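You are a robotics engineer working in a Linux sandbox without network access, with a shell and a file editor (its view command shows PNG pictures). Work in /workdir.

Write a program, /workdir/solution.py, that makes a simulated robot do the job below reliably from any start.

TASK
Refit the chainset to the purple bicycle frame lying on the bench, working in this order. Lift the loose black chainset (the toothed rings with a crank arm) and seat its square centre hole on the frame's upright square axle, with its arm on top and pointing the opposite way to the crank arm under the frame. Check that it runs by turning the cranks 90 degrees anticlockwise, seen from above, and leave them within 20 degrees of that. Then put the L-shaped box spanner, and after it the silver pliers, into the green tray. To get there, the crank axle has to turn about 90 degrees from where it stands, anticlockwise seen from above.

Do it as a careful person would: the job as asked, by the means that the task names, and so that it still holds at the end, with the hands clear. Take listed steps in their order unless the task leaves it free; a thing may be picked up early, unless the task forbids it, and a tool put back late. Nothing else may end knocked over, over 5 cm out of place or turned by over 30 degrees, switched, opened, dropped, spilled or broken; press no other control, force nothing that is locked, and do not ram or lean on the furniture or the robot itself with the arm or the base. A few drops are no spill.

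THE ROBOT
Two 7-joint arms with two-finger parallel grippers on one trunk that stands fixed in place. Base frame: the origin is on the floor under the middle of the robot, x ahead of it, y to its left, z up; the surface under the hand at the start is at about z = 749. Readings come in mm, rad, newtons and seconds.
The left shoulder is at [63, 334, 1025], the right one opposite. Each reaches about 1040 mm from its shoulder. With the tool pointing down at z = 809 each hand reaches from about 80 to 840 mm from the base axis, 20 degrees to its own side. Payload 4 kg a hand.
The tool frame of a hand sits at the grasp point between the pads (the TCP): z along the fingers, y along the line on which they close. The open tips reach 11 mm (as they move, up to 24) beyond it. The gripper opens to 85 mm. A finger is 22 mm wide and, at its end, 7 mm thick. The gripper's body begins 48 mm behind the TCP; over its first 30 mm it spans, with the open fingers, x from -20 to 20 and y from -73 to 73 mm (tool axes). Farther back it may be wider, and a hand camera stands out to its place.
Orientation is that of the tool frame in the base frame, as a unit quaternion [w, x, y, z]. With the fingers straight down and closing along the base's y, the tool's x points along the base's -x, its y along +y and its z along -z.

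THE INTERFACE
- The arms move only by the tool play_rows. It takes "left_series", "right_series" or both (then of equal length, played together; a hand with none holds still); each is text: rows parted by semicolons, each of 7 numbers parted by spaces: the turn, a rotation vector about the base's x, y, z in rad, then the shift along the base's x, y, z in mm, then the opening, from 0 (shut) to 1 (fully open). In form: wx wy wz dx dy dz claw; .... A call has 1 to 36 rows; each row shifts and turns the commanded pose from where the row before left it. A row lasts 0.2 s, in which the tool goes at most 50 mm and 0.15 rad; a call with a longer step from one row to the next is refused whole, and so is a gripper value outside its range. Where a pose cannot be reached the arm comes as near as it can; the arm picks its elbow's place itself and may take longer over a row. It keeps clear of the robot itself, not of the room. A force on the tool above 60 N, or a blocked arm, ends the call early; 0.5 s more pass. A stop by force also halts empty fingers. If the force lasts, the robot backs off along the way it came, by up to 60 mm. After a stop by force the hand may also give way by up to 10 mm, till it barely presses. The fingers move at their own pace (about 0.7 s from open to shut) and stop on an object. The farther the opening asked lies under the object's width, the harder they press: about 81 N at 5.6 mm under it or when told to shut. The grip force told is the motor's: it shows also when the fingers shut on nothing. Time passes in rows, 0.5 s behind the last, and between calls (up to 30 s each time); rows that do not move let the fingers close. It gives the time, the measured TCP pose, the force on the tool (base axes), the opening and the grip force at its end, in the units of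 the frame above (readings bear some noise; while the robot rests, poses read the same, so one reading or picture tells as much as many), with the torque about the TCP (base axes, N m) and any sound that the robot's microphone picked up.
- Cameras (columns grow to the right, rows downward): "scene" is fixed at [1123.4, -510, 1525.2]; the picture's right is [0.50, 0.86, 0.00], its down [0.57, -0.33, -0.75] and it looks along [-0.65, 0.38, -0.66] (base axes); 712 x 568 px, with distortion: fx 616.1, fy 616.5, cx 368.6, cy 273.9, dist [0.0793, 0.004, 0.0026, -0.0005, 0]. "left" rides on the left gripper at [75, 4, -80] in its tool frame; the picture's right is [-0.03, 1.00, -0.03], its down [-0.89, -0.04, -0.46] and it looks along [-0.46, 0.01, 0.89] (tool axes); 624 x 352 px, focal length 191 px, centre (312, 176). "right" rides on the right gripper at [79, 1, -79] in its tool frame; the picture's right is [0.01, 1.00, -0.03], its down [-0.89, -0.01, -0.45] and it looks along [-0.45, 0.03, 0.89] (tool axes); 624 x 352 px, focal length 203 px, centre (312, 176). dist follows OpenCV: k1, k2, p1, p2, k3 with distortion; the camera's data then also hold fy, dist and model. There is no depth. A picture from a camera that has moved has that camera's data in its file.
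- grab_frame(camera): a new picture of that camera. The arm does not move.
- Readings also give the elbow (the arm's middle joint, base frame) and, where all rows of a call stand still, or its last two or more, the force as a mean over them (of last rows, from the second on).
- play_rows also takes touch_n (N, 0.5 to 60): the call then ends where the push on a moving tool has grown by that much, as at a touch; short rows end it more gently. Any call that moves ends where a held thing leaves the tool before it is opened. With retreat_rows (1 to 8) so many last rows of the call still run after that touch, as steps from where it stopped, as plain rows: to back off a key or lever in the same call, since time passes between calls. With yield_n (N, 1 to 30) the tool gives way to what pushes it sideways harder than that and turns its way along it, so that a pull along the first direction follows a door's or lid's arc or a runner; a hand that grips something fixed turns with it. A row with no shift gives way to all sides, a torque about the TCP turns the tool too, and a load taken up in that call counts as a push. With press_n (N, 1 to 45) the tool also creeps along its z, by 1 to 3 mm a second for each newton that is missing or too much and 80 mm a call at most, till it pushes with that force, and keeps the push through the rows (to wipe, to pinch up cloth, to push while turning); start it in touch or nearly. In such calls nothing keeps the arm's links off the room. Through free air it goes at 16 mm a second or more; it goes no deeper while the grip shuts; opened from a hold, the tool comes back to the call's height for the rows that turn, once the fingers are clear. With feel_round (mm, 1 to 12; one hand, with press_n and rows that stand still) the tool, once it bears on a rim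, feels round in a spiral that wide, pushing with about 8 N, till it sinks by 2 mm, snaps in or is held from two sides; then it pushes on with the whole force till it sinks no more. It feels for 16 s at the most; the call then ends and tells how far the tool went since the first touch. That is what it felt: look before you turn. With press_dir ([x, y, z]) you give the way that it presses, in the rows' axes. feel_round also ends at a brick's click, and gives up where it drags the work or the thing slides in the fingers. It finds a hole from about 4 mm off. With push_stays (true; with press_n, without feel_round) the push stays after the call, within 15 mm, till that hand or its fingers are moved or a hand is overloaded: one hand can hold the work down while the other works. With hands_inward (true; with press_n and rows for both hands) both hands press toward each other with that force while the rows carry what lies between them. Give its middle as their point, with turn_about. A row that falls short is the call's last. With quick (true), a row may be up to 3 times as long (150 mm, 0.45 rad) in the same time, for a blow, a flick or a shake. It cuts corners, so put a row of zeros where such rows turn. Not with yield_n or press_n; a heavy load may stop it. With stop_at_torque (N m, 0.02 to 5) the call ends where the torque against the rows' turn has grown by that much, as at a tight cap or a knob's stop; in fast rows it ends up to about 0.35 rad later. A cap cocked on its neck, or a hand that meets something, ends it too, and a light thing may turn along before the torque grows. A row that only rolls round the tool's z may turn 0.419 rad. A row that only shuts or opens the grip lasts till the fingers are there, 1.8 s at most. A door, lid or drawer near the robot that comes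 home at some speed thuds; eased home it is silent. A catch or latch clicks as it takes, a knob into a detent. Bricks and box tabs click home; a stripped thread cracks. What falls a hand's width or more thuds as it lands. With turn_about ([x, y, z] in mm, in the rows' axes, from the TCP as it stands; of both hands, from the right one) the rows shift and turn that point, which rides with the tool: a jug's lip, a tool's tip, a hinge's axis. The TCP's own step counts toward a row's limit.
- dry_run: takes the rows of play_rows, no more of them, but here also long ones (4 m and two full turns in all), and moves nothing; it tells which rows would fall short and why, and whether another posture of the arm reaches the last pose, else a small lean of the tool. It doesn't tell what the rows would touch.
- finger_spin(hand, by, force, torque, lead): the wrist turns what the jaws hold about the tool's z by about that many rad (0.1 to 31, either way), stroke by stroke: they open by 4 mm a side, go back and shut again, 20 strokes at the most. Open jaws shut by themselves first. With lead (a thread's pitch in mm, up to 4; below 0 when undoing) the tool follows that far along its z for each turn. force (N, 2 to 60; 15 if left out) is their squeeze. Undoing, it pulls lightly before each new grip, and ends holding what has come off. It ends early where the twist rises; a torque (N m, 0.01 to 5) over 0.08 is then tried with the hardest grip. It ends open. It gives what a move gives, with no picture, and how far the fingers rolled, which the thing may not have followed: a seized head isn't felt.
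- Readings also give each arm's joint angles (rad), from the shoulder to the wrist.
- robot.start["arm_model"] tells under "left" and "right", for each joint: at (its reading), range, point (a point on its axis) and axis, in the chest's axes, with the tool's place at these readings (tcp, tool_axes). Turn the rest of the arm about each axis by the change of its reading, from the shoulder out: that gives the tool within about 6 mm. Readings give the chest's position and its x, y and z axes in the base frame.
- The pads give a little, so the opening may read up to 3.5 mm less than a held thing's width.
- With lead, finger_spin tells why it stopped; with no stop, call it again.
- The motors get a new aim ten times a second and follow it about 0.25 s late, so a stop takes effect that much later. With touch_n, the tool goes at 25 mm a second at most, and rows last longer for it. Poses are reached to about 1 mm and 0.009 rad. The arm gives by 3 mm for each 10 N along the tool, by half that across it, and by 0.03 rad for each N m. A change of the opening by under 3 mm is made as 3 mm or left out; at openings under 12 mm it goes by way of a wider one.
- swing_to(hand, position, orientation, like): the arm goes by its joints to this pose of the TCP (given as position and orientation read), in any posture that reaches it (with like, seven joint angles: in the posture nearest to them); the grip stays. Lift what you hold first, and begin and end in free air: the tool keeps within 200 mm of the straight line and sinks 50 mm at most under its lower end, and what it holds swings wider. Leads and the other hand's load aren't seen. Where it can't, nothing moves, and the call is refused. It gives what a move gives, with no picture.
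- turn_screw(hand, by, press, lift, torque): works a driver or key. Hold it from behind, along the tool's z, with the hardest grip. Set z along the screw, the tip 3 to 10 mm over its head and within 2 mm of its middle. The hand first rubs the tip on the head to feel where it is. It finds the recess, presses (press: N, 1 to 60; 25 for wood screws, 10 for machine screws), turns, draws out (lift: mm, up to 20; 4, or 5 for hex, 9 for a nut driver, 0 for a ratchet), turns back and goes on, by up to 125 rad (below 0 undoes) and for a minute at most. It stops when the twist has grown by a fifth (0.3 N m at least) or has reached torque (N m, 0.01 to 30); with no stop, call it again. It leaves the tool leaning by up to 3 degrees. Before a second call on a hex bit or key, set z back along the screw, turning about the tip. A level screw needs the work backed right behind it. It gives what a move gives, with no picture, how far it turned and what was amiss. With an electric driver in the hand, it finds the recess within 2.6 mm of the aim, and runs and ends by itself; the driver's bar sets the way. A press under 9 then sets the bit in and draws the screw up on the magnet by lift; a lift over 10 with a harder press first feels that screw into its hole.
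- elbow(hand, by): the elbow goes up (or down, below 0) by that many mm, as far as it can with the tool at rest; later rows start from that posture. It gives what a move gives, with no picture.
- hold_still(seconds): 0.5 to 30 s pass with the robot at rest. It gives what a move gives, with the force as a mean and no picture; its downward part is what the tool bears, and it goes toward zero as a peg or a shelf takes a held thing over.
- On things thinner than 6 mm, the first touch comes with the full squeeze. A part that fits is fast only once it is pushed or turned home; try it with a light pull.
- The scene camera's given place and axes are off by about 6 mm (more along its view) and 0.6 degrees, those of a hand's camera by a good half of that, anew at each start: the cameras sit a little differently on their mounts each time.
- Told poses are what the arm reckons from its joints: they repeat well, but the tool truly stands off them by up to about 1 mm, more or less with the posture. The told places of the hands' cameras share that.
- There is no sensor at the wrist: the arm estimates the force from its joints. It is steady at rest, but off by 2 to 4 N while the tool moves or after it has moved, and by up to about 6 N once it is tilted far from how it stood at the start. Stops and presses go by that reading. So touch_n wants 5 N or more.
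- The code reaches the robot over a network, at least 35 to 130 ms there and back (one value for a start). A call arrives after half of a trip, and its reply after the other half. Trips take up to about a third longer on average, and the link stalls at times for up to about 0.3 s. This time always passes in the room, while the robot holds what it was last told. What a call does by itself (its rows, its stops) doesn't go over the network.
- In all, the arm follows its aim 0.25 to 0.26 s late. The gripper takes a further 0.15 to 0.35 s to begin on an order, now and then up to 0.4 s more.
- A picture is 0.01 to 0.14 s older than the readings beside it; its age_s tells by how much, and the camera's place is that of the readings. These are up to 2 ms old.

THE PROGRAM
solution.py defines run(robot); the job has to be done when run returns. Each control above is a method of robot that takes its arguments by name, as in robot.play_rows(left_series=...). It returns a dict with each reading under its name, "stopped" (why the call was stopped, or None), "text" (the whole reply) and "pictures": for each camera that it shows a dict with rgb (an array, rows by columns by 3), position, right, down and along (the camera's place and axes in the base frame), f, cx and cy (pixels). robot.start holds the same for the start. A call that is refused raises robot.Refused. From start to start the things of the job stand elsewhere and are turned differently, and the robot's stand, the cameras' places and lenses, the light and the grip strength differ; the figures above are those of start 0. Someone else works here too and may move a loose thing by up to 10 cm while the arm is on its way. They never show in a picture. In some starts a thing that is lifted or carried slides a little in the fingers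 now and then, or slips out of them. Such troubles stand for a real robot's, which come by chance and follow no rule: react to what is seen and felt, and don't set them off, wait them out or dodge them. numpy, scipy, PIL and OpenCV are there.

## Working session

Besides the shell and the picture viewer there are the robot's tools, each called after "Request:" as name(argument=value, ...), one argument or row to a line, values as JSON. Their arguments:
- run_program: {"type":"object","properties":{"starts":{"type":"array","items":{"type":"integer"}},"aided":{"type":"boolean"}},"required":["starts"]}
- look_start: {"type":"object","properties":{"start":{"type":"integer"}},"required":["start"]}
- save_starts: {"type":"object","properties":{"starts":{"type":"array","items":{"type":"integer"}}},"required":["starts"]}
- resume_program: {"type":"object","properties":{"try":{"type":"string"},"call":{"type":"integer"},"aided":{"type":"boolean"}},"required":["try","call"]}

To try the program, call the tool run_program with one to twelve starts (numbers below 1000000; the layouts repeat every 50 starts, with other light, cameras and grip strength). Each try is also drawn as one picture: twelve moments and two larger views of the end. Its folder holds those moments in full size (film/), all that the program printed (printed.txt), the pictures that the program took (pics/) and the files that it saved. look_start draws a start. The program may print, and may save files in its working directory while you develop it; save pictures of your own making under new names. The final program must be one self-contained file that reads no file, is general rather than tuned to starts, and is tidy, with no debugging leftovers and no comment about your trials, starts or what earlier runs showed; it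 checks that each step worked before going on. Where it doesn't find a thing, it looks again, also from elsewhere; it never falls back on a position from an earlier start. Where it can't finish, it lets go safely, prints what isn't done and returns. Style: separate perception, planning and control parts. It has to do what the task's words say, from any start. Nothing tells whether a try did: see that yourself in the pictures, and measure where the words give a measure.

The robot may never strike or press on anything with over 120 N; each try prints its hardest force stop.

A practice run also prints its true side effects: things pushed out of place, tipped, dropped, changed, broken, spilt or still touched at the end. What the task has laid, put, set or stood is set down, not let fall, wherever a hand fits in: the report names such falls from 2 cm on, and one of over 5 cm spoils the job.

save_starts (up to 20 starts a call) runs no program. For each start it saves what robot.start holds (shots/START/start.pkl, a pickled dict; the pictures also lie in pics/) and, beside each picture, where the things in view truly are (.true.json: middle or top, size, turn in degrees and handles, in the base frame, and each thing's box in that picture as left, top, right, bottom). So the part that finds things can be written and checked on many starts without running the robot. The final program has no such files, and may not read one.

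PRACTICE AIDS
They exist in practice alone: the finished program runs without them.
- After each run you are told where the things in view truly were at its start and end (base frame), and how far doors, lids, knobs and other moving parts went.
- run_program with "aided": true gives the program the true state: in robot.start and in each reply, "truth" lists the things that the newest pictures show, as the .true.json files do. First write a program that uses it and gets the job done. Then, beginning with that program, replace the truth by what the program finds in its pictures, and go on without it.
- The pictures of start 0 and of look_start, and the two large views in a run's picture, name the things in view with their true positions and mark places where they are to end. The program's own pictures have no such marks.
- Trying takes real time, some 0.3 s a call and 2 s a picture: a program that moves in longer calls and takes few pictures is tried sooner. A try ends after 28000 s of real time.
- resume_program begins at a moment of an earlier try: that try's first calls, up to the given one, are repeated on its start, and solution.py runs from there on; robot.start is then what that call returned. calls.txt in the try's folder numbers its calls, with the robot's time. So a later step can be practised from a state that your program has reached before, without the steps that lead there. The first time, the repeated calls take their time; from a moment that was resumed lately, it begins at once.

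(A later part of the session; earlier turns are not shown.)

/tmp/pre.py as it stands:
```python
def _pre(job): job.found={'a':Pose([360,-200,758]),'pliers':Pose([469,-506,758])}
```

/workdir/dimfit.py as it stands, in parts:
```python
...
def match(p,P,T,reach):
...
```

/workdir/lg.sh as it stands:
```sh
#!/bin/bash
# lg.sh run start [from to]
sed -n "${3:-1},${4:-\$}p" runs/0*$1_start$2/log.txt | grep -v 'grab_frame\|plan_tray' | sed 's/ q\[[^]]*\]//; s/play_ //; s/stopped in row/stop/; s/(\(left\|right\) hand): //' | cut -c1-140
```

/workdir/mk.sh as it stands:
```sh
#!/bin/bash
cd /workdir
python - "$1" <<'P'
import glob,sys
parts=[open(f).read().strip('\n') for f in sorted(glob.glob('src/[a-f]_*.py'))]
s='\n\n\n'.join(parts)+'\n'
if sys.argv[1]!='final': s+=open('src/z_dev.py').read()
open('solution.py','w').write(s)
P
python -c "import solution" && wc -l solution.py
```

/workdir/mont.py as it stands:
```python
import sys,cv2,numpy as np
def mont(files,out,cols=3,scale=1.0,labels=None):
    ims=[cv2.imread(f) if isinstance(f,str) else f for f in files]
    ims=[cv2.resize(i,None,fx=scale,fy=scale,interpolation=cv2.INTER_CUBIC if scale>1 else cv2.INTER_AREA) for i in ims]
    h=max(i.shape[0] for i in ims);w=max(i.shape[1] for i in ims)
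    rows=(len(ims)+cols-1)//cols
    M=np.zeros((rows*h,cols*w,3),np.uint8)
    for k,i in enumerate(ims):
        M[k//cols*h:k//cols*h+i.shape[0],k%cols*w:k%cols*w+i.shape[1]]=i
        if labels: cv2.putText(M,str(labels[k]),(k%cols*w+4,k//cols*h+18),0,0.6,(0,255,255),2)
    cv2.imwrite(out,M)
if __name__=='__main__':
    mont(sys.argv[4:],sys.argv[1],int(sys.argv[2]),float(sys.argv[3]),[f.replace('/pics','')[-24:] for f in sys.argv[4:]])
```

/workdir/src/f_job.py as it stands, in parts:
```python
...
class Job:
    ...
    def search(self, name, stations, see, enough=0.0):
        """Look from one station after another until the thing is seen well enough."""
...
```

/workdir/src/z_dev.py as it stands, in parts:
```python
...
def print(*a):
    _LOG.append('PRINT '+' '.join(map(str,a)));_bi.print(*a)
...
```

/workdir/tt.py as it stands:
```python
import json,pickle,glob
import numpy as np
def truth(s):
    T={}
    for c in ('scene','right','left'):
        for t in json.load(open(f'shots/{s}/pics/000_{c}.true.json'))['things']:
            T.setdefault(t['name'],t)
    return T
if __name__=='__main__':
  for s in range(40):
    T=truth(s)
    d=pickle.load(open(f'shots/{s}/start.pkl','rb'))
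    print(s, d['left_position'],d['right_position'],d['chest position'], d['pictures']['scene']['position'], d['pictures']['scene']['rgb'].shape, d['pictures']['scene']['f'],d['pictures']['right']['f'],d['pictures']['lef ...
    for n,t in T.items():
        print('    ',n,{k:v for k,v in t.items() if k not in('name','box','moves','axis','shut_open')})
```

```bash
cd /workdir && cat src/b_shapes.py; cat rv.py; cat res.py; ls runs | tail -30
```

```text
# ======================================================================================
# Shapes: what the things look like from above, each in its own frame
# ======================================================================================

# A stretch of outline: points, and normals that point to the side where `channel` is higher.
# An edge that is not `signed` may have either side brighter, as on polished steel.
Edge = namedtuple("Edge", "points normals channel signed")
# A shape's parts are edges; one of which less than `least_shown` is in view counts as partly missing.
# A plain shape, which much else resembles, has a `weight` under 1 and so has to fit better.
Shape = namedtuple("Shape", "parts reach least_shown weight")


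def circle(radius, z, angles, centre=(0.0, 0.0)):
    normals = np.array([direction(a) for a in angles])
    return normals * radius + [centre[0], centre[1], z], normals


def line(corners, spacing):
    """Even samples along a polyline of (x, y, z, ...) rows, with normals to its right."""
    corners = np.array(corners, float)
    steps = np.diff(corners[:, :2], axis=0)
    marks = np.r_[0.0, np.cumsum(np.linalg.norm(steps, axis=1))]
    count = max(1, round(marks[-1] / spacing))
    along = (np.arange(count) + 0.5) * marks[-1] / count
    samples = np.stack([np.interp(along, marks, column) for column in corners.T], axis=1)
    normals = [direction(bearing(steps[k - 1]) - 90.0) for k in np.searchsorted(marks, along)]
    return samples, np.array(normals)


def joined(*outlines):
    return tuple(np.vstack(arrays) for arrays in zip(*outlines))


def tube(spine, spacing):
    """Both sides of a tube whose spine is a list of (x, y, z, radius)."""
    samples, normals = line(spine, spacing)
    return joined(*[(samples[:, :3] + side * normals * samples[:, 3:], side * normals)
                    for side in (1, -1)])


def rectangle(half_x, half_y, z, corner, spacing):
    sides = []
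    for angle, out, half in zip((0, 90, 180, 270), (half_x, half_y) * 2, (half_y, half_x) * 2):
        side = line([(out, corner - half, z), (out, half - corner, z)], spacing)
        sides.append([array @ about_z(angle).T for array in side])
    return joined(*sides)


def mirrored(outline):
    return tuple(array * [1, -1, 1] for array in outline)


def darker(outline):
    return Edge(outline[0], outline[1], "light", True)


def richer(outline, channel):
    return Edge(outline[0], -outline[1], channel, True)


def steel(outline):
    return richer(outline, "cool")


def either(outline):
    return Edge(outline[0], outline[1], "light", False)


def together(*edges):
    return Edge(*joined(*[edge[:2] for edge in edges]), *edges[0][2:])


def balls(*spines):
    """Spheres, as rows of (x, y, z, radius), that fill tubes with these spines."""
    return np.vstack([np.linspace(a, b, 2 + int(np.linalg.norm(np.subtract(a, b)) / 14))
                      for spine in spines for a, b in zip(spine, spine[1:])])


def placed(spheres, pose):
    return np.c_[pose.apply(spheres[:, :3]), spheres[:, 3]]


def shape(least_shown=0.45, weight=1.0, **parts):
    reach = max(np.linalg.norm(edge.points[:, :2], axis=1).max() for edge in parts.values())
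    return Shape(parts, reach, least_shown, weight)


# The frame, from the middle of the axle's top. The x axis points away from the bench's edge.
AXLE_HEIGHT = 190.0
FRAME_TUBES = {
    "down": [(30, -9, -77, 18), (125, -48, -77, 28), (400, -167, -77, 28)],
    "link": [(20, 18, -80, 15), (176, 145, -80, 15)],
    "seat": [(286, -80, -77, 18), (310, 50, -77, 20), (301, 180, -77, 20)],
    "upper_stay": [(30, 68, -60, 11), (-5, 125, -58, 12), (-31, 200, -55, 12), (-83, 385, -55, 10)],
}
FRAME_EXTRAS = [
    [(30, 68, -110, 12), (-25, 170, -140, 12), (-70, 300, -165, 12), (-108, 430, -180, 14)],
    [(176, 145, -62, 12), (-85, 445, -55, 14), (-140, 496, -42, 22), (-208, 532, -50, 28)],
    [(-150, 490, -42, 22), (-200, 495, -45, 26), (-204, 452, -62, 26)],
    [(-7, 337, -39, 6), (-30, 490, -35, 6), (-100, 545, -35, 6), (-172, 528, -37, 14)],
    [(0, 0, -170, 24), (0, 0, -20, 24)],
]
FRAME = shape(**{name: richer(tube(spine, 14), "purple") for name, spine in FRAME_TUBES.items()})
FRAME_BODY = balls(*FRAME_TUBES.values(), *FRAME_EXTRAS)

# The axle's square end, and the crank under the frame with x along its arm.
AXLE = shape(end=together(darker(rectangle(4.0, 4.0, 0, 0.8, 0.9)), richer(rectangle(5.75, 5.75, 0, 1.2, 1.3), "light")),
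             cup=either(circle(22.5, -35.1, range(0, 360, 12))))
LOWER_CRANK_SIDES = tube([(60, 0, -151, 13), (146, 0, -149, 10.5)], 5)
LOWER_CRANK = shape(0.9, shade=darker(LOWER_CRANK_SIDES), hue=steel(LOWER_CRANK_SIDES))
LOWER_CRANK_BODY = balls([(0, 0, -158, 18), (163, 0, -153, 15)])

# The chainset, from the middle of the hub's top, with x along its arm.
HUB_WIDTH = 36.0
HUB_DEPTH = 33.0
RING_FACE_DEPTH = 9.0
RING_RADIUS = 101.3
CRANK_ARM = [(102, 0, 5, 13.5), (128, 0, 8, 12.6), (156, 0, 10, 11.5)]
CRANK_LENGTH = 170.0
STUD_ANGLES = (59.2, 131.2, 203.2, 275.2)


def studs(pitch_radius, z, radius):
    return joined(*[circle(radius, z, range(0, 360, 45), pitch_radius * direction(angle))
                    for angle in STUD_ANGLES])


GAP_ANGLES = [a for a in range(20, 335, 4) if min(abs(a - s) for s in STUD_ANGLES) > 6]
RING = shape(guard=darker(circle(RING_RADIUS, -11.0, range(16, 345, 4))),
             gap=richer(circle(92.4, -15.6, GAP_ANGLES), "light"))
BOLTS = richer(studs(87.2, -7.15, 3.57), "light")
RIVETS = richer(studs(48.1, -11.2, 2.28), "light")
CHAINSET_FAR = shape(**RING.parts, bolts=BOLTS, rivets=RIVETS, arm=darker(joined(
    tube(CRANK_ARM, 4), circle(15.0, 12, range(-110, 111, 20), (CRANK_LENGTH, 0)))))
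CLOSE_PARTS = {"ring": together(*RING.parts.values()), "studs": together(BOLTS, RIVETS)}
CHAINSET_NEAR = shape(0.25, **CLOSE_PARTS, hole=either(rectangle(6.13, 6.13, 0, 1.2, 1.0)))
CHAINSET_SEATED = shape(0.25, **CLOSE_PARTS, bore=darker(rectangle(4.0, 4.0, -1.5, 0.8, 0.9)))
CHAINSET_BODY = balls([(0, 0, -15, 18), (CRANK_LENGTH, 0, 5, 16)],
                      [(*(91 * direction(a))[:2], -15, 11) for a in range(0, 361, 15)],
                      [(*(55 * direction(a))[:2], -20, 14) for a in range(0, 361, 30)])

# The tray and the tools, from the surface that they lie on, with x along them.
TRAY_HALF = np.array([170.0, 85.0])
TRAY_HEIGHT = 40.0
TRAY_FLOOR = 3.0
TRAY_WALL = 6.0
TRAY = shape(rim=richer(rectangle(*TRAY_HALF, TRAY_HEIGHT - 2, 12, 7), "green"))
LONG_SIDES = tube([(end * (TRAY_HALF[0] - 20), 0, TRAY_HEIGHT - 2, TRAY_HALF[1]) for end in (-1, 1)], 5)
TRAY_NEAR = shape(0.3, hue=richer(LONG_SIDES, "green"), shade=darker(LONG_SIDES))

PLIERS_HANDLE = tube([(-126, 16.4, 5, 4.5), (-110, 18.2, 5, 4.5), (-92, 17.9, 5, 4.5),
                      (-72, 13.8, 5, 4.5), (-50, 7.5, 5, 4.5)], 6)
PLIERS_NECK = line([(-13, 5, 5), (-31, 7, 5), (-50, 12, 5)], 5)
PLIERS_JAW = line([(62, 6.5, 8), (58, 9.5, 8), (46.5, 14.3, 8), (31, 17.6, 8), (16, 16.9, 8),
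                   (2, 12.2, 8), (-5, 11, 8), (-10, 6.5, 8)], 4)
PLIERS_PIVOT = np.array([3.0, 0.0, 0.0])


def pliers(opened):
    """The pliers with their joint opened by so many degrees more than in the outlines."""
    def swung(outline, angle):
        return (outline[0] - PLIERS_PIVOT) @ about_z(angle).T + PLIERS_PIVOT, outline[1] @ about_z(angle).T

    handle, jaw = swung(joined(PLIERS_HANDLE, PLIERS_NECK), -opened / 2), swung(PLIERS_JAW, opened / 2)
    return shape(left=steel(handle), right=steel(mirrored(handle)), head=steel(joined(jaw, mirrored(jaw))))


PLIERS_ON_EDGE = shape(weight=0.84, sides=steel(tube([(-126, 0, 18, 6.4), (-25, 0, 18, 5.2), (60, 0, 18, 6)], 6)),
                       tip=steel(line([(62, -3, 18), (62, 3, 18)], 2)),
                       butt=steel(line([(-128, 4, 18), (-128, -4, 18)], 2)))
PLIERS_FLAT = [pliers(opened) for opened in sorted(range(-6, 34, 3), key=abs)]

SPANNER_OUTLINES = {
    "shaft": tube([(-58, 0, 15, 7), (80, 0, 15, 7)], 7),
    "socket": joined(tube([(88, 0, 15, 10.5), (112, 0, 15, 10.5)], 5),
                     line([(116, -7, 15), (116, 7, 15)], 3)),
    "bend": tube([(-60, 0, 16, 7), (-68, 2, 16, 7), (-75, 7, 16, 7), (-78, 15, 16, 7),
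                  (-79, 30, 17, 7)], 5),
    "leg": joined(tube([(-79, 34, 18, 9.5), (-79, 48, 18, 9.5)], 4),
                  line([(-73, 52, 18), (-85, 52, 18)], 3)),
}
SPANNER = shape(**{name: steel(part) for name, part in SPANNER_OUTLINES.items()})
SPANNER_FLIPPED = shape(**{name: steel(mirrored(part)) for name, part in SPANNER_OUTLINES.items()})

# `holds` are the places along a tool where the fingers may take it; it balances at the first.
# `squeezed` is the shape that it takes in the fingers, if it doesn't stay as it lay.
Tool = namedtuple("Tool", "name shapes holds squeezed")
BOX_SPANNER = Tool("box spanner", [SPANNER, SPANNER_FLIPPED], (0.0, 30.0, -25.0), None)
SILVER_PLIERS = Tool("pliers", PLIERS_FLAT + [PLIERS_ON_EDGE], (-20.0, 3.0, -42.0), PLIERS_FLAT[0])


def on_green(tool):
    """A tool as it looks on the tray's floor."""
    def paled(model):
        return model._replace(parts={name: edge._replace(channel="pale") for name, edge in model.parts.items()})

    return tool._replace(shapes=[paled(model) for model in tool.shapes])


def outline_points(model):
    return np.vstack([edge.points for edge in model.parts.values()])


def width_at(model, hold):
    x, y, _ = outline_points(model).T
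    return 2 * np.abs(y[np.abs(x - hold) < 12]).max()


def tool_body(model):
    points = outline_points(model)[::3]
    return np.c_[points, np.full(len(points), 4.0)]


# The hand, a little open, in the tool frame: fingers, wrist, camera and the camera's bracket.
FINGERTIPS = np.array([(0, 23, 10, 12), (0, -23, 10, 12)], float)
HAND_BODY = np.vstack([FINGERTIPS] + [
    [(0, side * 26, -12, 14), (0, side * 38, -38, 22), (0, side * 42, -66, 26),
     (55, side * 25, -170, 28)] for side in (1, -1)] + [
    [(0, 0, z, 47) for z in range(-95, -320, -30)], [(70, 0, -85, 25), (50, 0, -120, 25)]])


def fingertip_reach(opening):
    """How far the fingertips stand beyond the TCP; they swing forward as they close."""
    return np.sqrt(57.15 ** 2 - (opening / 2 - 5.3) ** 2) - 33.15


def gripper_blocks(opening):
    """Convex blocks, as corner points in the tool frame, that cover the gripper."""
    half, tip = opening / 2, fingertip_reach(opening)
    sections = [[(14, half - 2, half + 12, tip + 2), (14, half - 2, half + 14, tip - 42)],
                [(16, half - 2, half + 20, tip - 40), (21, half - 6, half + 32, tip - 66)],
                [(21, half - 6, half + 32, tip - 64), (21, 0, 70, -100)],
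                [(34, 0, 40, -62), (38, 0, 42, -90)]]
    return [np.array([(sx * x, side * y, z) for x, inner, outer, z in block
                      for sx in (1, -1) for y in (inner, outer)])
            for block in sections for side in (1, -1)]


from off import *
from PIL import Image
import os
class Run:
    def __init__(s,n,st='*'):
        s.dir=glob.glob('runs/%03d_start%s'%(int(n),st))[0];s.rec=pickle.load(open(s.dir+'/rec.pkl','rb'));s.log=open(s.dir+'/log.txt').read().split('\n')
    def view(s,n,cam=None,scale=1.):
        read={}
        for k,name,a,r in s.rec[:n+1]:
            if isinstance(r,dict): read.update(r)
        cam=cam or a['camera'];p=dict(r['pictures'][cam]);files=[f for f in sorted(glob.glob(s.dir+'/pics/*.png')) if '/000_' not in f];idx=[x[0] for x in s.rec if x[1]=='grab_frame']
        p['rgb']=np.array(Image.open(files[idx.index(n)] if n else f'{s.dir}/pics/000_{cam}.png').convert('RGB'))
        p['position']=np.array(p['position'])+a.get('err',0);v=mkview(p,read,cam,scale);v.read=read;v.truth={t['name']:t for t in read.get('truth',[])}
        if cam!='scene':v.hand=Pose(read[cam+'_position'],qR(read[cam+'_orientation']))
        return v
    def looks(s,what):
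        out=[];last=None
        for l in s.log:
            if 'grab_frame' in l:last=int(l.split()[0])
            if l.strip().startswith(what+' ->'):out.append((last,l))
        return out
def ps(V,m,p): return {k:round(float(x),2) for k,x in part_scores(V,m,p).items()}
def fmt(v):
    if isinstance(v,Sighting): return '%s s=%.2f'%(fmt(v.pose),v.score)
    if isinstance(v,Pose): return '(%.1f %.1f %.1f y%.1f t%.1f)'%(*v.p,v.yaw,v.slope)
    return str(v)
import re
def LP(l):
    m=re.search(r'\((\S+) (\S+) (\S+) y(\S+)',l)
    return m and Pose([float(x) for x in m.groups()[:3]],about_z(float(m.group(4))))
def allruns(*ns): return [(n,int(d.split('start')[1])) for n in ns for d in sorted(glob.glob('runs/%03d_start*'%n))]
def ortho(v,pose,x0,x1,y0,y1,z,sc=2):
    xs,ys=np.arange(x0,x1,1/sc),np.arange(y1,y0,-1/sc)
    g=np.stack(np.meshgrid(xs,ys,[z]),-1)[:,:,0];u=v.project(pose.apply(g)).astype(np.float32)
    return cv2.remap(v.rgb[...,::-1].copy(),u[...,0],u[...,1],cv2.INTER_CUBIC)
"""res.py run start steps [pre.py]: dev build that resumes with the state known from that try's log"""
import sys,os
from rv import *
r=Run(sys.argv[1],sys.argv[2]);fr=LP(r.looks('see_frame')[0][1]);ax=LP(r.looks('see_axle')[0][1])
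os.system('./mk.sh')
pre=open(sys.argv[4]).read() if len(sys.argv)>4 else 'def _pre(job): pass\n'
open('solution.py','a').write(pre+f'''
def _run(robot):
    job=Job(robot);job.frame=Pose({fr.p.tolist()},about_z({fr.yaw}));job.move_seat(Pose({ax.p.tolist()},about_z({ax.yaw}))@HALF_TURN)
    job.cranks=None if 'C' in {sys.argv[3]!r} else job.seat@Pose([0,0,0],about_z(92));job.first_yaw=job.seat.yaw
    _pre(job)
    for t in {sys.argv[3]!r}:
        ok=job.carry_out(dict(C=job.fit_chainset,T=job.turn_cranks,S=lambda: job.stow(BOX_SPANNER),P=lambda: job.stow(SILVER_PLIERS))[t]);print('Done',t,ok)
        if not ok: break
    job.carry_out(job.withdraw)
TRIES=4
''')
018_start26
018_start27
018_start28
018_start30
018_start31
018_start32
018_start33
018_start34
018_start35
018_start36
018_start38
018_start39
019_start19
019_start2
019_start20
019_start26
020_start19
020_start2
020_start20
020_start33
021_start35
022_start35
023_start50
023_start51
023_start53
023_start56
023_start59
023_start63
023_start66
023_start72
```

```bash
cd /workdir && for s in 50 59 72; do echo == $s; ./lg.sh 23 $s | grep -n -B12 -A4 'FORCED S' | cut -c1-150; done; ls runs/023_start50
```

```text
== 50
60-55 t109 l n7  (420.2 362.9 1130.1 y0.1 t0.4) op85.1 F[0.9, -0.8, -1.1]  
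61-    see_tray -> (397.9 302.0 747.4 y100.2 t0.0) s=0.91  0.2s
62-    see_tool -> (337.3 -205.6 747.4 y-94.9 t0.0) s=0.82  1.0s
63-58 t119 l n21  (338.0 -204.9 832.3 y-94.9 t0.5) op85.1 F[1.0, -0.6, -3.0]  
64-    see_tool_closely -> (337.6 -207.7 747.4 y-94.4 t0.0) s=0.86  0.2s
65-60 t120 l n2  (337.8 -208.3 818.3 y-94.5 t0.3) op85.1 F[0.3, 0.1, -0.6]  
66-61 t122 l n2  (337.7 -208.3 818.5 y-94.5 t0.3) op39.7 F[0.3, 0.2, -0.6]  
67-62 t125 l n30 {'touch_n': 6} (337.9 -207.0 772.1 y-94.5 t0.3) op39.7 F[0.3, -1.0, -0.1] stop 15 the force on t 
68-63 t126 l n1  (338.0 -207.1 775.3 y-94.5 t0.3) op39.7 F[0.4, -1.2, -1.9]  
69-64 t128 l n2  (337.9 -207.1 775.4 y-94.4 t0.2) op19.5 F[-0.1, -1.1, -0.7]  
70-65 t130 l n26  (339.3 -151.3 866.6 y-72.8 t0.4) op0.0 F[0.4, -1.7, -0.4] stop 7 the held thing  thud
71-66 t130 l n2  (339.5 -151.1 866.9 y-72.9 t0.4) op0.0 F[0.2, -1.9, -1.0]  
72:PRINT Setback: the left arm stopped: FORCED S row 21/30
73-67 t131 l n2  (339.5 -151.1 866.8 y-72.9 t0.4) op0.0 F[0.2, -2.0, -0.9]  
74-68 t133 l n2  (339.6 -151.1 866.8 y-72.9 t0.4) op16.0 F[0.3, -1.9, -0.9]  
75-69 t134 l n4  (338.7 -151.1 957.0 y-72.9 t0.5) op16.0 F[-0.5, -0.1, -2.2]  
76-70 t136 l n2  (338.8 -151.0 956.7 y-72.9 t0.4) op85.1 F[-0.6, 0.0, -2.3]  
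== 59
61-56 t116 l n9  (469.8 270.7 1130.3 y0.1 t0.3) op85.3 F[0.2, -0.7, -1.1]  
62-    see_tray -> (470.5 205.9 746.6 y150.1 t0.0) s=0.92  0.2s
63-    see_tool -> (268.5 -240.3 746.6 y-99.7 t0.0) s=0.82  1.0s
64-59 t127 l n21  (268.7 -239.7 831.7 y-99.7 t0.1) op85.3 F[0.7, 0.3, -1.1]  
65-    see_tool_closely -> (265.5 -239.1 746.6 y-99.6 t0.0) s=0.87  0.2s
66-61 t128 l n2  (265.0 -239.4 817.4 y-99.7 t0.2) op85.3 F[0.3, 0.3, -0.5]  
67-62 t130 l n2  (265.0 -239.4 817.6 y-99.7 t0.0) op40.7 F[0.3, 0.3, -0.6]  
68-63 t134 l n30 {'touch_n': 6} (265.3 -240.5 770.9 y-99.7 t0.2) op30.9 F[-0.6, 0.8, 2.8] stop 16 the force on t 
69-64 t135 l n1  (266.2 -239.8 773.0 y-99.5 t0.2) op39.7 F[1.0, 0.5, -0.7]  
70-65 t136 l n2  (266.4 -239.8 773.0 y-99.5 t0.2) op19.1 F[1.6, 0.7, -0.5]  
71-66 t139 l n12  (297.1 -45.7 865.5 y-68.4 t0.1) op29.2 F[0.1, 0.2, -1.3]  thud, thud, thud
72-67 t141 l n2  (297.5 -45.6 865.5 y-68.4 t0.2) op0.0 F[0.5, 0.5, -1.4]  
73:PRINT Setback: the left arm stopped: FORCED S row 7/23
74-68 t142 l n2  (297.5 -45.5 865.5 y-68.4 t0.2) op0.0 F[0.5, 0.5, -1.4]  
75-69 t143 l n2  (297.5 -45.6 865.5 y-68.4 t0.2) op16.0 F[0.5, 0.6, -1.4]  
76-70 t145 l n4  (298.3 -45.9 956.0 y-68.4 t0.2) op16.0 F[1.0, 0.7, -1.6]  
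77-71 t147 l n2  (298.4 -45.9 955.8 y-68.4 t0.2) op84.8 F[1.0, 0.7, -1.5]  
== 72
59-    see_tray -> (542.9 177.4 744.5 y1.6 t0.0) s=0.95  0.2s
60-    see_tool -> (394.8 -162.8 744.5 y-93.1 t0.0) s=0.72  1.0s
61-56 t108 l n10  (501.1 560.4 1150.5 y0.0 t0.2) op85.3 F[-0.2, -0.5, 0.6]  
62-57 t113 r n20  (394.7 -162.7 829.8 y86.9 t0.2) op85.3 F[0.8, -1.2, 2.3]  
63-    see_tool_closely -> (386.0 -174.8 744.5 y-92.5 t0.0) s=0.88  0.2s
64-59 t114 r n2  (385.9 -174.3 815.0 y87.2 t0.0) op85.3 F[0.8, -0.3, -0.4]  
65-60 t116 r n2  (385.8 -174.5 814.9 y87.4 t0.0) op40.0 F[0.7, -0.4, -0.5]  
66-61 t120 r n30 {'touch_n': 6} (385.9 -175.1 766.9 y87.2 t0.0) op40.0 F[-0.8, -0.5, 1.7] stop 15 the force on  
67-62 t121 r n1  (385.7 -175.0 770.1 y87.4 t0.0) op40.0 F[-0.6, -1.1, 1.3]  
68-63 t123 r n2  (385.8 -175.1 770.1 y87.2 t0.0) op19.1 F[-0.3, -1.2, 1.1]  
69-64 t126 r n10  (421.3 -39.2 863.0 y122.0 t0.1) op29.2 F[0.9, -0.4, 1.1]  thud, thud
70-65 t127 r n2  (421.3 -39.6 863.1 y121.9 t0.1) op0.0 F[1.0, -0.3, 1.1]  
71:PRINT Setback: the right arm stopped: FORCED S row 5/17
72-66 t128 l n2  (500.9 559.9 1150.2 y0.1 t0.2) op85.3 F[0.1, -0.3, 0.5]  
73-67 t129 r n2  (421.3 -39.6 863.1 y121.9 t0.1) op0.0 F[1.1, -0.3, 1.1]  
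74-68 t131 r n2  (421.3 -39.6 863.1 y121.9 t0.1) op15.8 F[1.0, -0.2, 1.1]  
75-69 t132 r n4  (421.6 -39.4 953.3 y121.9 t0.1) op15.8 F[1.6, 0.1, 0.6]  
args.pkl
calls.txt
film
film.png
log.txt
pics
printed.txt
rec.pkl
solution.py
```

View /workdir/runs/023_start50/film.png

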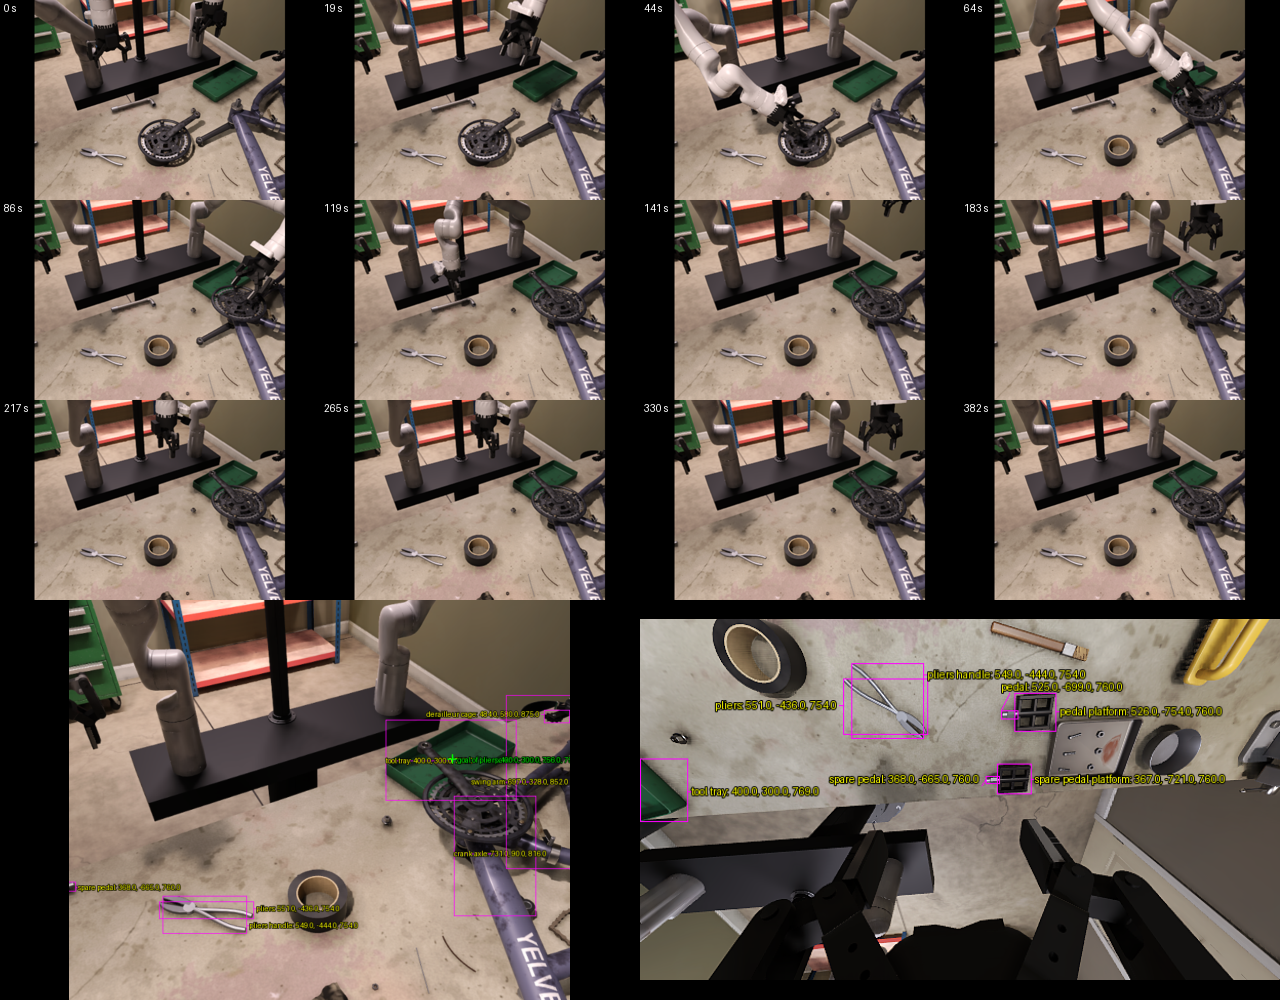

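View /workdir/runs/023_start59/film.png

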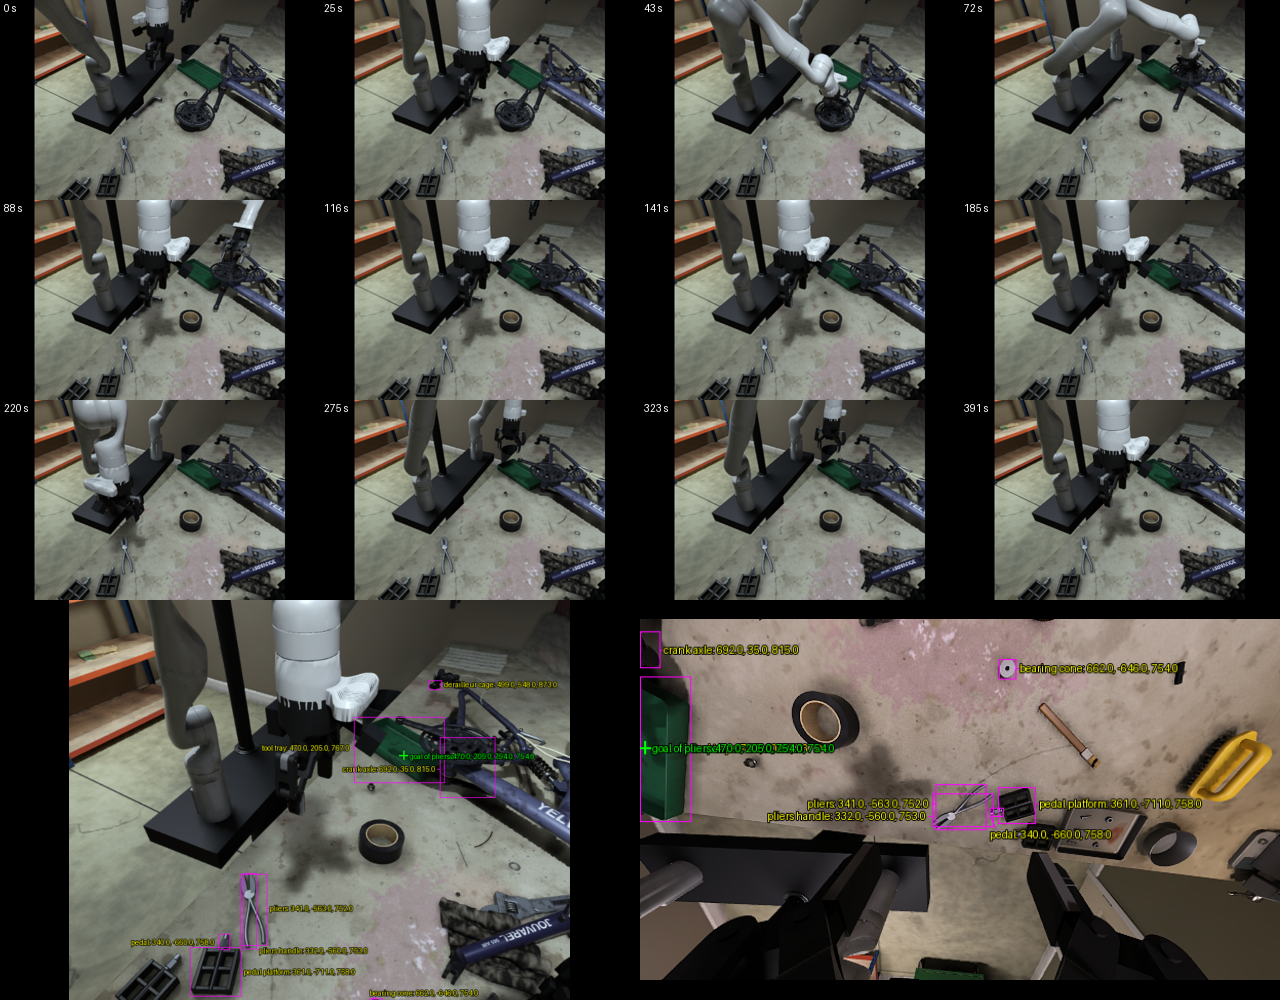

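```bash
cd /workdir && ./lg.sh 23 59 76 | cut -c1-130 | head -50; ./lg.sh 23 59 | tail -14; cat runs/023_start59/printed.txt | tail -20; cat off.py | head -60
```

```text
    see_tray -> (470.5 205.9 746.6 y150.1 t0.0) s=0.92  0.2s
    see_tool -> (268.5 -240.3 746.6 y-99.7 t0.0) s=0.82  1.0s
59 t127 l n21  (268.7 -239.7 831.7 y-99.7 t0.1) op85.3 F[0.7, 0.3, -1.1]  
    see_tool_closely -> (265.5 -239.1 746.6 y-99.6 t0.0) s=0.87  0.2s
61 t128 l n2  (265.0 -239.4 817.4 y-99.7 t0.2) op85.3 F[0.3, 0.3, -0.5]  
62 t130 l n2  (265.0 -239.4 817.6 y-99.7 t0.0) op40.7 F[0.3, 0.3, -0.6]  
63 t134 l n30 {'touch_n': 6} (265.3 -240.5 770.9 y-99.7 t0.2) op30.9 F[-0.6, 0.8, 2.8] stop 16 the force on t 
64 t135 l n1  (266.2 -239.8 773.0 y-99.5 t0.2) op39.7 F[1.0, 0.5, -0.7]  
65 t136 l n2  (266.4 -239.8 773.0 y-99.5 t0.2) op19.1 F[1.6, 0.7, -0.5]  
66 t139 l n12  (297.1 -45.7 865.5 y-68.4 t0.1) op29.2 F[0.1, 0.2, -1.3]  thud, thud, thud
67 t141 l n2  (297.5 -45.6 865.5 y-68.4 t0.2) op0.0 F[0.5, 0.5, -1.4]  
PRINT Setback: the left arm stopped: FORCED S row 7/23
68 t142 l n2  (297.5 -45.5 865.5 y-68.4 t0.2) op0.0 F[0.5, 0.5, -1.4]  
69 t143 l n2  (297.5 -45.6 865.5 y-68.4 t0.2) op16.0 F[0.5, 0.6, -1.4]  
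70 t145 l n4  (298.3 -45.9 956.0 y-68.4 t0.2) op16.0 F[1.0, 0.7, -1.6]  
71 t147 l n2  (298.4 -45.9 955.8 y-68.4 t0.2) op84.8 F[1.0, 0.7, -1.5]  
72 t148 r n2  (500.0 -560.3 1150.1 y-0.1 t0.0) op84.8 F[1.3, 1.0, 0.1]  
73 t152 l n14  (470.2 266.2 1128.9 y-0.1 t0.4) op84.8 F[0.6, -0.2, -1.5]  
    see_tray -> (470.6 205.3 746.6 y150.0 t0.0) s=0.89  0.2s
    rejected (355.1 -593.4 746.6 y118.0 t0.0) s=0.44
    see_tool -> None  1.0s
    rejected (386.4 178.4 749.6 y-25.1 t0.0) s=0.46
    see_tool_in_tray -> None  0.5s
76 t155 l n5  (499.8 149.5 1120.3 y0.1 t0.2) op84.8 F[-0.4, 0.5, -1.4]  
    rejected (588.5 369.4 746.6 y-73.4 t0.0) s=0.57
    see_tool -> None  1.1s
    rejected (433.2 304.4 749.6 y-30.0 t0.0) s=0.45
    see_tool_in_tray -> None  0.5s
78 t160 l n12  (499.5 560.2 1150.4 y0.1 t0.4) op84.8 F[0.6, 0.5, 0.5]  
79 t163 r n10  (449.7 -250.4 1059.8 y-0.1 t0.1) op84.8 F[0.5, 1.5, -1.0]  
    rejected (354.5 -588.0 746.6 y118.6 t0.0) s=0.50
    see_tool -> None  1.1s
    rejected (395.3 312.3 749.6 y-31.9 t0.0) s=0.44
    see_tool_in_tray -> None  0.5s
81 t167 r n8  (621.0 -399.7 1079.6 y0.2 t20.0) op84.8 F[2.2, -0.1, -0.2]  
    rejected (794.4 -488.0 746.6 y47.0 t0.0) s=0.46
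    see_tool -> None  1.1s
    rejected (331.7 207.5 749.6 y-25.3 t0.0) s=0.39
    see_tool_in_tray -> None  0.5s
83 t172 r n16  (398.9 -599.7 1060.6 y-90.0 t0.3) op84.8 F[1.5, 0.1, 0.8]  
    rejected (887.4 -395.7 746.6 y-138.0 t0.0) s=0.55
    see_tool -> None  1.1s
    rejected (557.0 108.0 749.6 y147.9 t0.0) s=0.40
    see_tool_in_tray -> None  0.5s
85 t180 r n25  (449.5 -100.4 1078.9 y90.2 t0.5) op84.8 F[1.4, -0.2, -1.1]  
    rejected (930.0 -440.6 746.6 y28.4 t0.0) s=0.51
    see_tool -> None  1.0s
    rejected (571.5 96.4 749.6 y177.7 t0.0) s=0.22
    see_tool_in_tray -> None  0.5s
87 t185 r n15  (499.9 -560.5 1150.7 y-0.0 t0.4) op84.8 F[1.3, 0.7, -0.7]  
    rejected (593.6 393.3 746.6 y-72.3 t0.0) s=0.58
    see_tool -> None  0.9s
    rejected (360.6 212.4 749.6 y-28.5 t0.0) s=0.48
    see_tool_in_tray -> None  0.4s
174 t384 l n19  (620.5 99.8 1120.0 y-20.2 t20.2) op84.8 F[1.7, 1.3, 0.1]  
    see_tool -> (753.9 406.0 746.6 y125.7 t0.0) s=0.71  1.0s
    rejected (644.1 192.4 749.6 y99.1 t0.0) s=0.49
    see_tool_in_tray -> None  0.4s
PRINT Setback: the box spanner is nowhere to be seen
176 t387 l n2  (620.5 100.0 1120.2 y-20.0 t20.2) op84.8 F[1.6, 1.2, 0.0]  
177 t388 r n2  (499.9 -560.1 1150.5 y0.1 t0.3) op84.8 F[0.5, -0.2, 0.2]  
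PRINT NOT done: putting the box spanner into the tray
PRINT NOT done: putting the pliers into the tray
178 t391 l n13  (499.5 559.9 1149.8 y-0.0 t0.2) op84.8 F[0.1, 0.3, -1.2]  
Done: getting the arms ready
Done: seating the chainset
Done: turning the cranks
Setback: the left arm stopped: FORCED S row 7/23
Setback: the box spanner is nowhere to be seen
Setback: the box spanner is nowhere to be seen
Setback: the box spanner is nowhere to be seen
Setback: the box spanner is nowhere to be seen
Setback: the box spanner is nowhere to be seen
NOT done: putting the box spanner into the tray
NOT done: putting the pliers into the tray
import sys,time,pickle,glob
src=''.join(open(f).read() for f in sorted(glob.glob('/workdir/src/[a-f]_*.py')))
exec(src)
from tt import truth
from mont import mont
np.set_printoptions(precision=1,suppress=True,linewidth=180)
def qR(q): return Rotation.from_quat([q[1],q[2],q[3],q[0]]).as_matrix()
def mkview(p,read,cam,scale=1.):
    v=View(p,scale=scale);v.rgb=cv2.resize(p['rgb'],None,fx=scale,fy=scale,interpolation=cv2.INTER_AREA)
    if cam!='scene':
        T=Pose(read[cam+'_position'],qR(read[cam+'_orientation']))
        v.hide([T.apply(b) for b in gripper_blocks(read[cam+'_opening'])])
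    return v
def startviews(s):
    d=pickle.load(open(f'shots/{s}/start.pkl','rb'))
    return {c:mkview(p,d,c) for c,p in d['pictures'].items()}
def draw(v,items,sc=1.5,gamma=.75):
    im=(255*(v.rgb[...,::-1]/255.)**gamma).astype(np.uint8);im[v.clear==0,2]=90
    im=cv2.resize(im,None,fx=sc,fy=sc,interpolation=cv2.INTER_CUBIC)
    for m,pose in items:
        for e in m.parts.values():
            for u in v.project(pose.apply(e.points)): cv2.circle(im,tuple(np.round((u+.5)*sc-.5).astype(int).tolist()),1 if sc>1.2 else 0,(0,255,255),-1)
    return im
PLIERS=SILVER_PLIERS.shapes[0]
```

```bash
cd /workdir && cat > slips.py <<'E'
import glob,re,sys
for d in sorted(glob.glob('runs/0*')):
    try: L=open(d+'/log.txt').read().split('\n')
    except: continue
    if len(sys.argv)>1 and int(d[5:8])<int(sys.argv[1]): continue
    kind='C';g=None;n=0
    for i,l in enumerate(L):
        if 'Done: turning' in l: kind='S'
        if 'Done: putting the box' in l: kind='P'
        m=re.match(r'(\d+) t(\d+) play_ (.) n(\d+) .*?\((\S+) (\S+) (\S+) y(\S+) t(\S+)\) op(\S+)',l)
        if m and m.group(4)=='2' and 6<float(m.group(10))<39 and ' n1 ' in L[i-1]: g=m
        if 'held thing' in l and m and g:
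            f=lambda m:[float(x) for x in m.groups()[4:8]]
            a,b=f(g),f(m)
            nxt=next((x for x in L[i:] if re.search(r'see_(tool|tool_in_tray|chainset) -> \(',x)),'')
            print(d[5:],kind,'call',m.group(1),'+%d'%(int(m.group(1))-int(g.group(1))),'dt',int(m.group(2))-int(g.group(2)),re.search(r'row \d+',l).group(0),'from',a[:2],'d',[round(y-x) for x,y in zip(a,b)],nxt.strip()[:62])
E
python3 slips.py
```

```text
013_start2 P call 83 +1 dt 1 row 4 from [458.4, -433.7] d [0, 2, 88, 0] see_tool -> (465.1 -413.1 756.6 y78.1 t0.0) s=0.96  2.6s
013_start2 P call 99 +1 dt 1 row 5 from [461.1, -432.0] d [7, 28, 89, 5] see_tool -> (468.3 -409.8 756.6 y75.9 t0.0) s=0.96  2.5s
013_start2 P call 115 +1 dt 2 row 7 from [463.7, -428.9] d [20, 60, 89, -25] see_tool -> (510.2 -387.7 756.6 y52.1 t0.0) s=0.96  2.7s
013_start29 P call 113 +1 dt 1 row 4 from [521.8, -33.7] d [0, 0, 89, 0] see_tool -> (535.6 -8.2 758.0 y7.3 t0.0) s=0.76  2.6s
013_start4 S call 66 +1 dt 2 row 4 from [366.1, -232.7] d [0, 1, 88, 0] see_tool -> (370.2 -231.0 756.2 y-101.6 t0.0) s=0.82  0.8s
013_start4 S call 80 +1 dt 2 row 4 from [369.3, -234.0] d [0, 0, 77, 0] see_tool -> (370.0 -232.2 756.2 y-106.5 t0.0) s=0.77  0.9s
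013_start5 P call 99 +1 dt 1 row 4 from [599.9, -31.8] d [-1, 2, 100, 0] see_tool -> (614.3 -7.8 742.6 y7.5 t0.0) s=0.94  2.7s
015_start15 P call 96 +1 dt 2 row 5 from [517.3, -15.6] d [-8, 4, 94, 0] see_tool -> (531.3 -40.6 747.3 y-56.0 t0.0) s=0.94  3.1s
015_start7 C call 24 +1 dt 2 row 5 from [654.1, -147.5] d [0, -1, 88, 0] see_chainset -> (654.2 -154.6 838.1 y72.3 t0.8) s=0.92  1.4s
015_start8 P call 81 +1 dt 2 row 5 from [571.1, -382.4] d [-1, 6, 90, -3] see_tool -> (563.8 -401.2 743.0 y-107.7 t0.0) s=0.95  3.1s
016_start19 C call 32 +9 dt 11 row 5 from [645.5, -81.9] d [34, 298, 133, -8] see_chainset -> (681.6 213.1 941.3 y92.7 t1.9) s=0.68  14.5s
016_start19 P call 114 +1 dt 2 row 7 from [483.8, -104.2] d [-30, 73, 93, 14] see_tool -> (446.4 -65.0 744.3 y-105.8 t0.0) s=0.91  3.1s
016_start20 P call 84 +2 dt 5 row 3 from [467.5, -530.1] d [-8, 310, 55, 5] see_tool -> (528.6 -192.7 758.0 y101.9 t0.0) s=0.94  2.9s
016_start23 P call 120 +1 dt 2 row 9 from [350.4, -516.7] d [-1, 0, 245, 0] see_tool -> (369.1 -500.5 739.7 y-5.4 t0.0) s=0.87  3.0s
017_start20 C call 18 +1 dt 2 row 6 from [457.2, -250.3] d [18, 23, 89, 12] see_tool -> (494.5 -214.2 757.3 y98.0 t0.0) s=0.94  1.9s
017_start20 C call 51 +1 dt 1 row 4 from [401.6, -242.2] d [1, 0, 91, 0] see_tool -> (402.9 -223.5 757.3 y88.0 t0.0) s=0.92  7.8s
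018_start26 P call 84 +2 dt 5 row 3 from [440.3, -521.3] d [20, 321, 54, -97] see_tool -> (459.4 -183.5 752.9 y85.3 t0.0) s=0.91  6.6s
018_start33 P call 81 +1 dt 3 row 11 from [446.4, -221.6] d [-42, 169, 96, -43] see_tool -> (365.3 -53.1 757.4 y61.5 t0.0) s=0.88  6.9s
018_start33 P call 97 +1 dt 1 row 5 from [348.7, -66.1] d [1, 2, 94, 0] see_tool -> (356.7 -57.7 757.4 y57.7 t0.0) s=0.85  6.8s
018_start35 C call 24 +1 dt 4 row 21 from [600.5, -67.0] d [40, 279, 172, 10] see_chainset -> (708.6 4.7 776.4 y137.0 t4.1) s=0.55  13.5s
019_start19 C call 25 +1 dt 2 row 5 from [419.8, -350.9] d [0, 24, 50, 0] see_tool -> (471.7 -410.8 745.0 y-109.5 t0.0) s=0.88  6.7s
019_start19 C call 40 +1 dt 1 row 5 from [470.8, -411.1] d [-13, 20, 48, 0] see_tool -> (463.0 -406.9 745.0 y-112.0 t0.0) s=0.89  6.9s
019_start20 C call 77 +1 dt 1 row 4 from [473.2, -525.5] d [-2, 11, 50, 0] see_tool -> (474.3 -504.2 757.0 y91.5 t0.0) s=0.94  2.1s
019_start20 C call 107 +1 dt 1 row 4 from [524.8, -488.9] d [-12, 4, 49, 0] see_tool -> (521.4 -466.3 757.0 y86.2 t0.0) s=0.94  2.1s
019_start20 C call 147 +1 dt 1 row 5 from [469.4, -503.5] d [0, 25, 48, 0] see_tool -> (451.8 -504.1 757.0 y91.4 t0.0) s=0.94  2.0s
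020_start19 C call 13 +1 dt 2 row 6 from [383.5, -389.2] d [-2, 35, 47, 0] see_tool -> (452.4 -383.8 745.0 y-109.0 t0.0) s=0.91  7.1s
020_start19 C call 28 +1 dt 2 row 5 from [444.0, -406.1] d [-12, 18, 47, 0] see_tool -> (477.6 -389.7 745.0 y-105.2 t0.0) s=0.91  7.2s
020_start19 C call 55 +1 dt 1 row 6 from [387.4, -381.4] d [0, 50, 48, 0] see_tool -> (417.7 -368.9 745.0 y-119.2 t0.0) s=0.88  6.5s
020_start2 C call 26 +1 dt 2 row 7 from [470.4, -395.2] d [-5, 61, 47, 0] see_tool -> (456.3 -384.2 758.0 y72.7 t0.0) s=0.96  2.1s
020_start2 C call 53 +1 dt 2 row 8 from [469.4, -391.7] d [-3, 49, 47, 0] see_tool -> (475.9 -369.3 758.0 y56.7 t0.0) s=0.96  0.5s
020_start2 C call 152 +1 dt 2 row 5 from [470.0, -393.4] d [-2, 24, 48, 0] see_tool -> (404.9 -379.7 758.0 y50.3 t0.0) s=0.94  2.0s
020_start20 C call 79 +1 dt 1 row 6 from [474.4, -484.9] d [-1, 31, 48, 0] see_tool -> (466.7 -503.2 757.0 y109.6 t0.0) s=0.95  1.9s
020_start20 C call 106 +1 dt 1 row 5 from [471.4, -483.6] d [-1, 21, 47, 0] see_tool -> (473.0 -502.4 757.0 y108.1 t0.0) s=0.94  1.9s
020_start33 C call 65 +1 dt 1 row 6 from [451.5, -170.9] d [-1, 41, 47, 0] see_tool -> (423.0 -218.5 756.0 y109.5 t0.0) s=0.93  1.9s
020_start33 C call 92 +1 dt 1 row 4 from [449.4, -175.6] d [0, 16, 50, 0] see_tool -> (465.0 -202.8 756.0 y113.2 t0.0) s=0.91  6.5s
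020_start33 C call 119 +1 dt 2 row 7 from [452.5, -170.7] d [-2, 57, 47, 0] see_tool -> (470.3 -163.5 756.0 y99.0 t0.0) s=0.87  7.1s
020_start33 C call 149 +1 dt 2 row 5 from [455.8, -195.4] d [-2, 34, 49, 0] see_tool -> (434.7 -235.7 756.0 y116.5 t0.0) s=0.94  2.0s
020_start33 C call 200 +1 dt 1 row 5 from [451.8, -173.8] d [-1, 19, 49, 0] see_tool -> (463.1 -194.1 756.0 y112.3 t0.0) s=0.92  6.9s
023_start50 S call 65 +1 dt 2 row 7 from [337.9, -207.1] d [1, 56, 91, 22] see_tool -> (701.3 418.2 747.4 y140.8 t0.0) s=0.68  1.0s
023_start56 C call 25 +1 dt 2 row 6 from [627.1, -182.6] d [0, 0, 86, 0] see_chainset -> (629.6 -180.7 838.7 y75.3 t0.9) s=0.94  1.4s
023_start66 S call 90 +1 dt 1 row 4 from [454.0, 174.6] d [-4, -6, 88, -1] see_tool -> (456.8 174.1 756.7 y153.1 t0.0) s=0.90  1.0s
```

```bash
cd /workdir && grep -l plan_transfer *.py; cat tt.py; ls shots | tr '\n' ' '; for f in $(grep -l plan_transfer t*.py e*.py | head -2); do echo "--- $f"; cat $f; done; cat chk.py; cat ed.py
```

```text
solution.py
import json,pickle,glob
import numpy as np
def truth(s):
    T={}
    for c in ('scene','right','left'):
        for t in json.load(open(f'shots/{s}/pics/000_{c}.true.json'))['things']:
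            T.setdefault(t['name'],t)
    return T
if __name__=='__main__':
  for s in range(40):
    T=truth(s)
    d=pickle.load(open(f'shots/{s}/start.pkl','rb'))
    print(s, d['left_position'],d['right_position'],d['chest position'], d['pictures']['scene']['position'], d['pictures']['scene']['rgb'].shape, d['pictures']['scene']['f'],d['pictures']['right']['f'],d['pictures']['left']['f'])
    for n,t in T.items():
        print('    ',n,{k:v for k,v in t.items() if k not in('name','box','moves','axis','shut_open')})
0 1 10 11 12 13 14 15 16 17 18 19 2 20 21 22 23 24 25 26 27 28 29 3 30 31 32 33 34 35 36 37 38 39 4 5 6 7 8 9 # chk.py RUN : one line for each start
import sys,glob,re
for n in sys.argv[1:]:
  for d in sorted(glob.glob('runs/%03d_start*'%int(n)),key=lambda d:int(d.split('start')[1])):
    L=open(d+'/log.txt').read()
    f=re.findall(r'see_frame -> \(\S+ \S+ \S+ y(\S+) .* s=(\S+)',L);a=re.findall(r'see_axle -> \(\S+ \S+ \S+ y(\S+) .* s=(\S+)',L)
    sc=lambda w:min([float(x) for x in re.findall(w+r' -> .* s=(\S+)',L)] or [0])
    print(d[5:],'crank-frame',[round(float(x[0])-float(f[0][0])) for x in a],'|',re.findall(r'NOTE seated (.*)',L)[-1:][0][-45:] if 'NOTE seated' in L else None,'| turned',re.findall(r'NOTE turned (\S+)',L),'| min',*['%.2f'%sc(w) for w in ('see_frame','see_axle','see_chainset','see_chainset_closely','see_tray','see_tray_closely','see_tool','see_tool_closely')],'| 2nd touch',len(re.findall(r"touch_n': 1[02]",L)))
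def sub(f,a,b,c=1):
    f=F[f];s=open(f).read();assert a in s,(f,a);open(f,'w').write(s.replace(a,b,c))
def between(f,a,b,new):
    f=F[f];s=open(f).read();i=s.index(a);j=s.index(b,i);open(f,'w').write(s[:i]+new+s[j:])
import glob
F={x[4]:x for x in glob.glob('src/*.py')}
```

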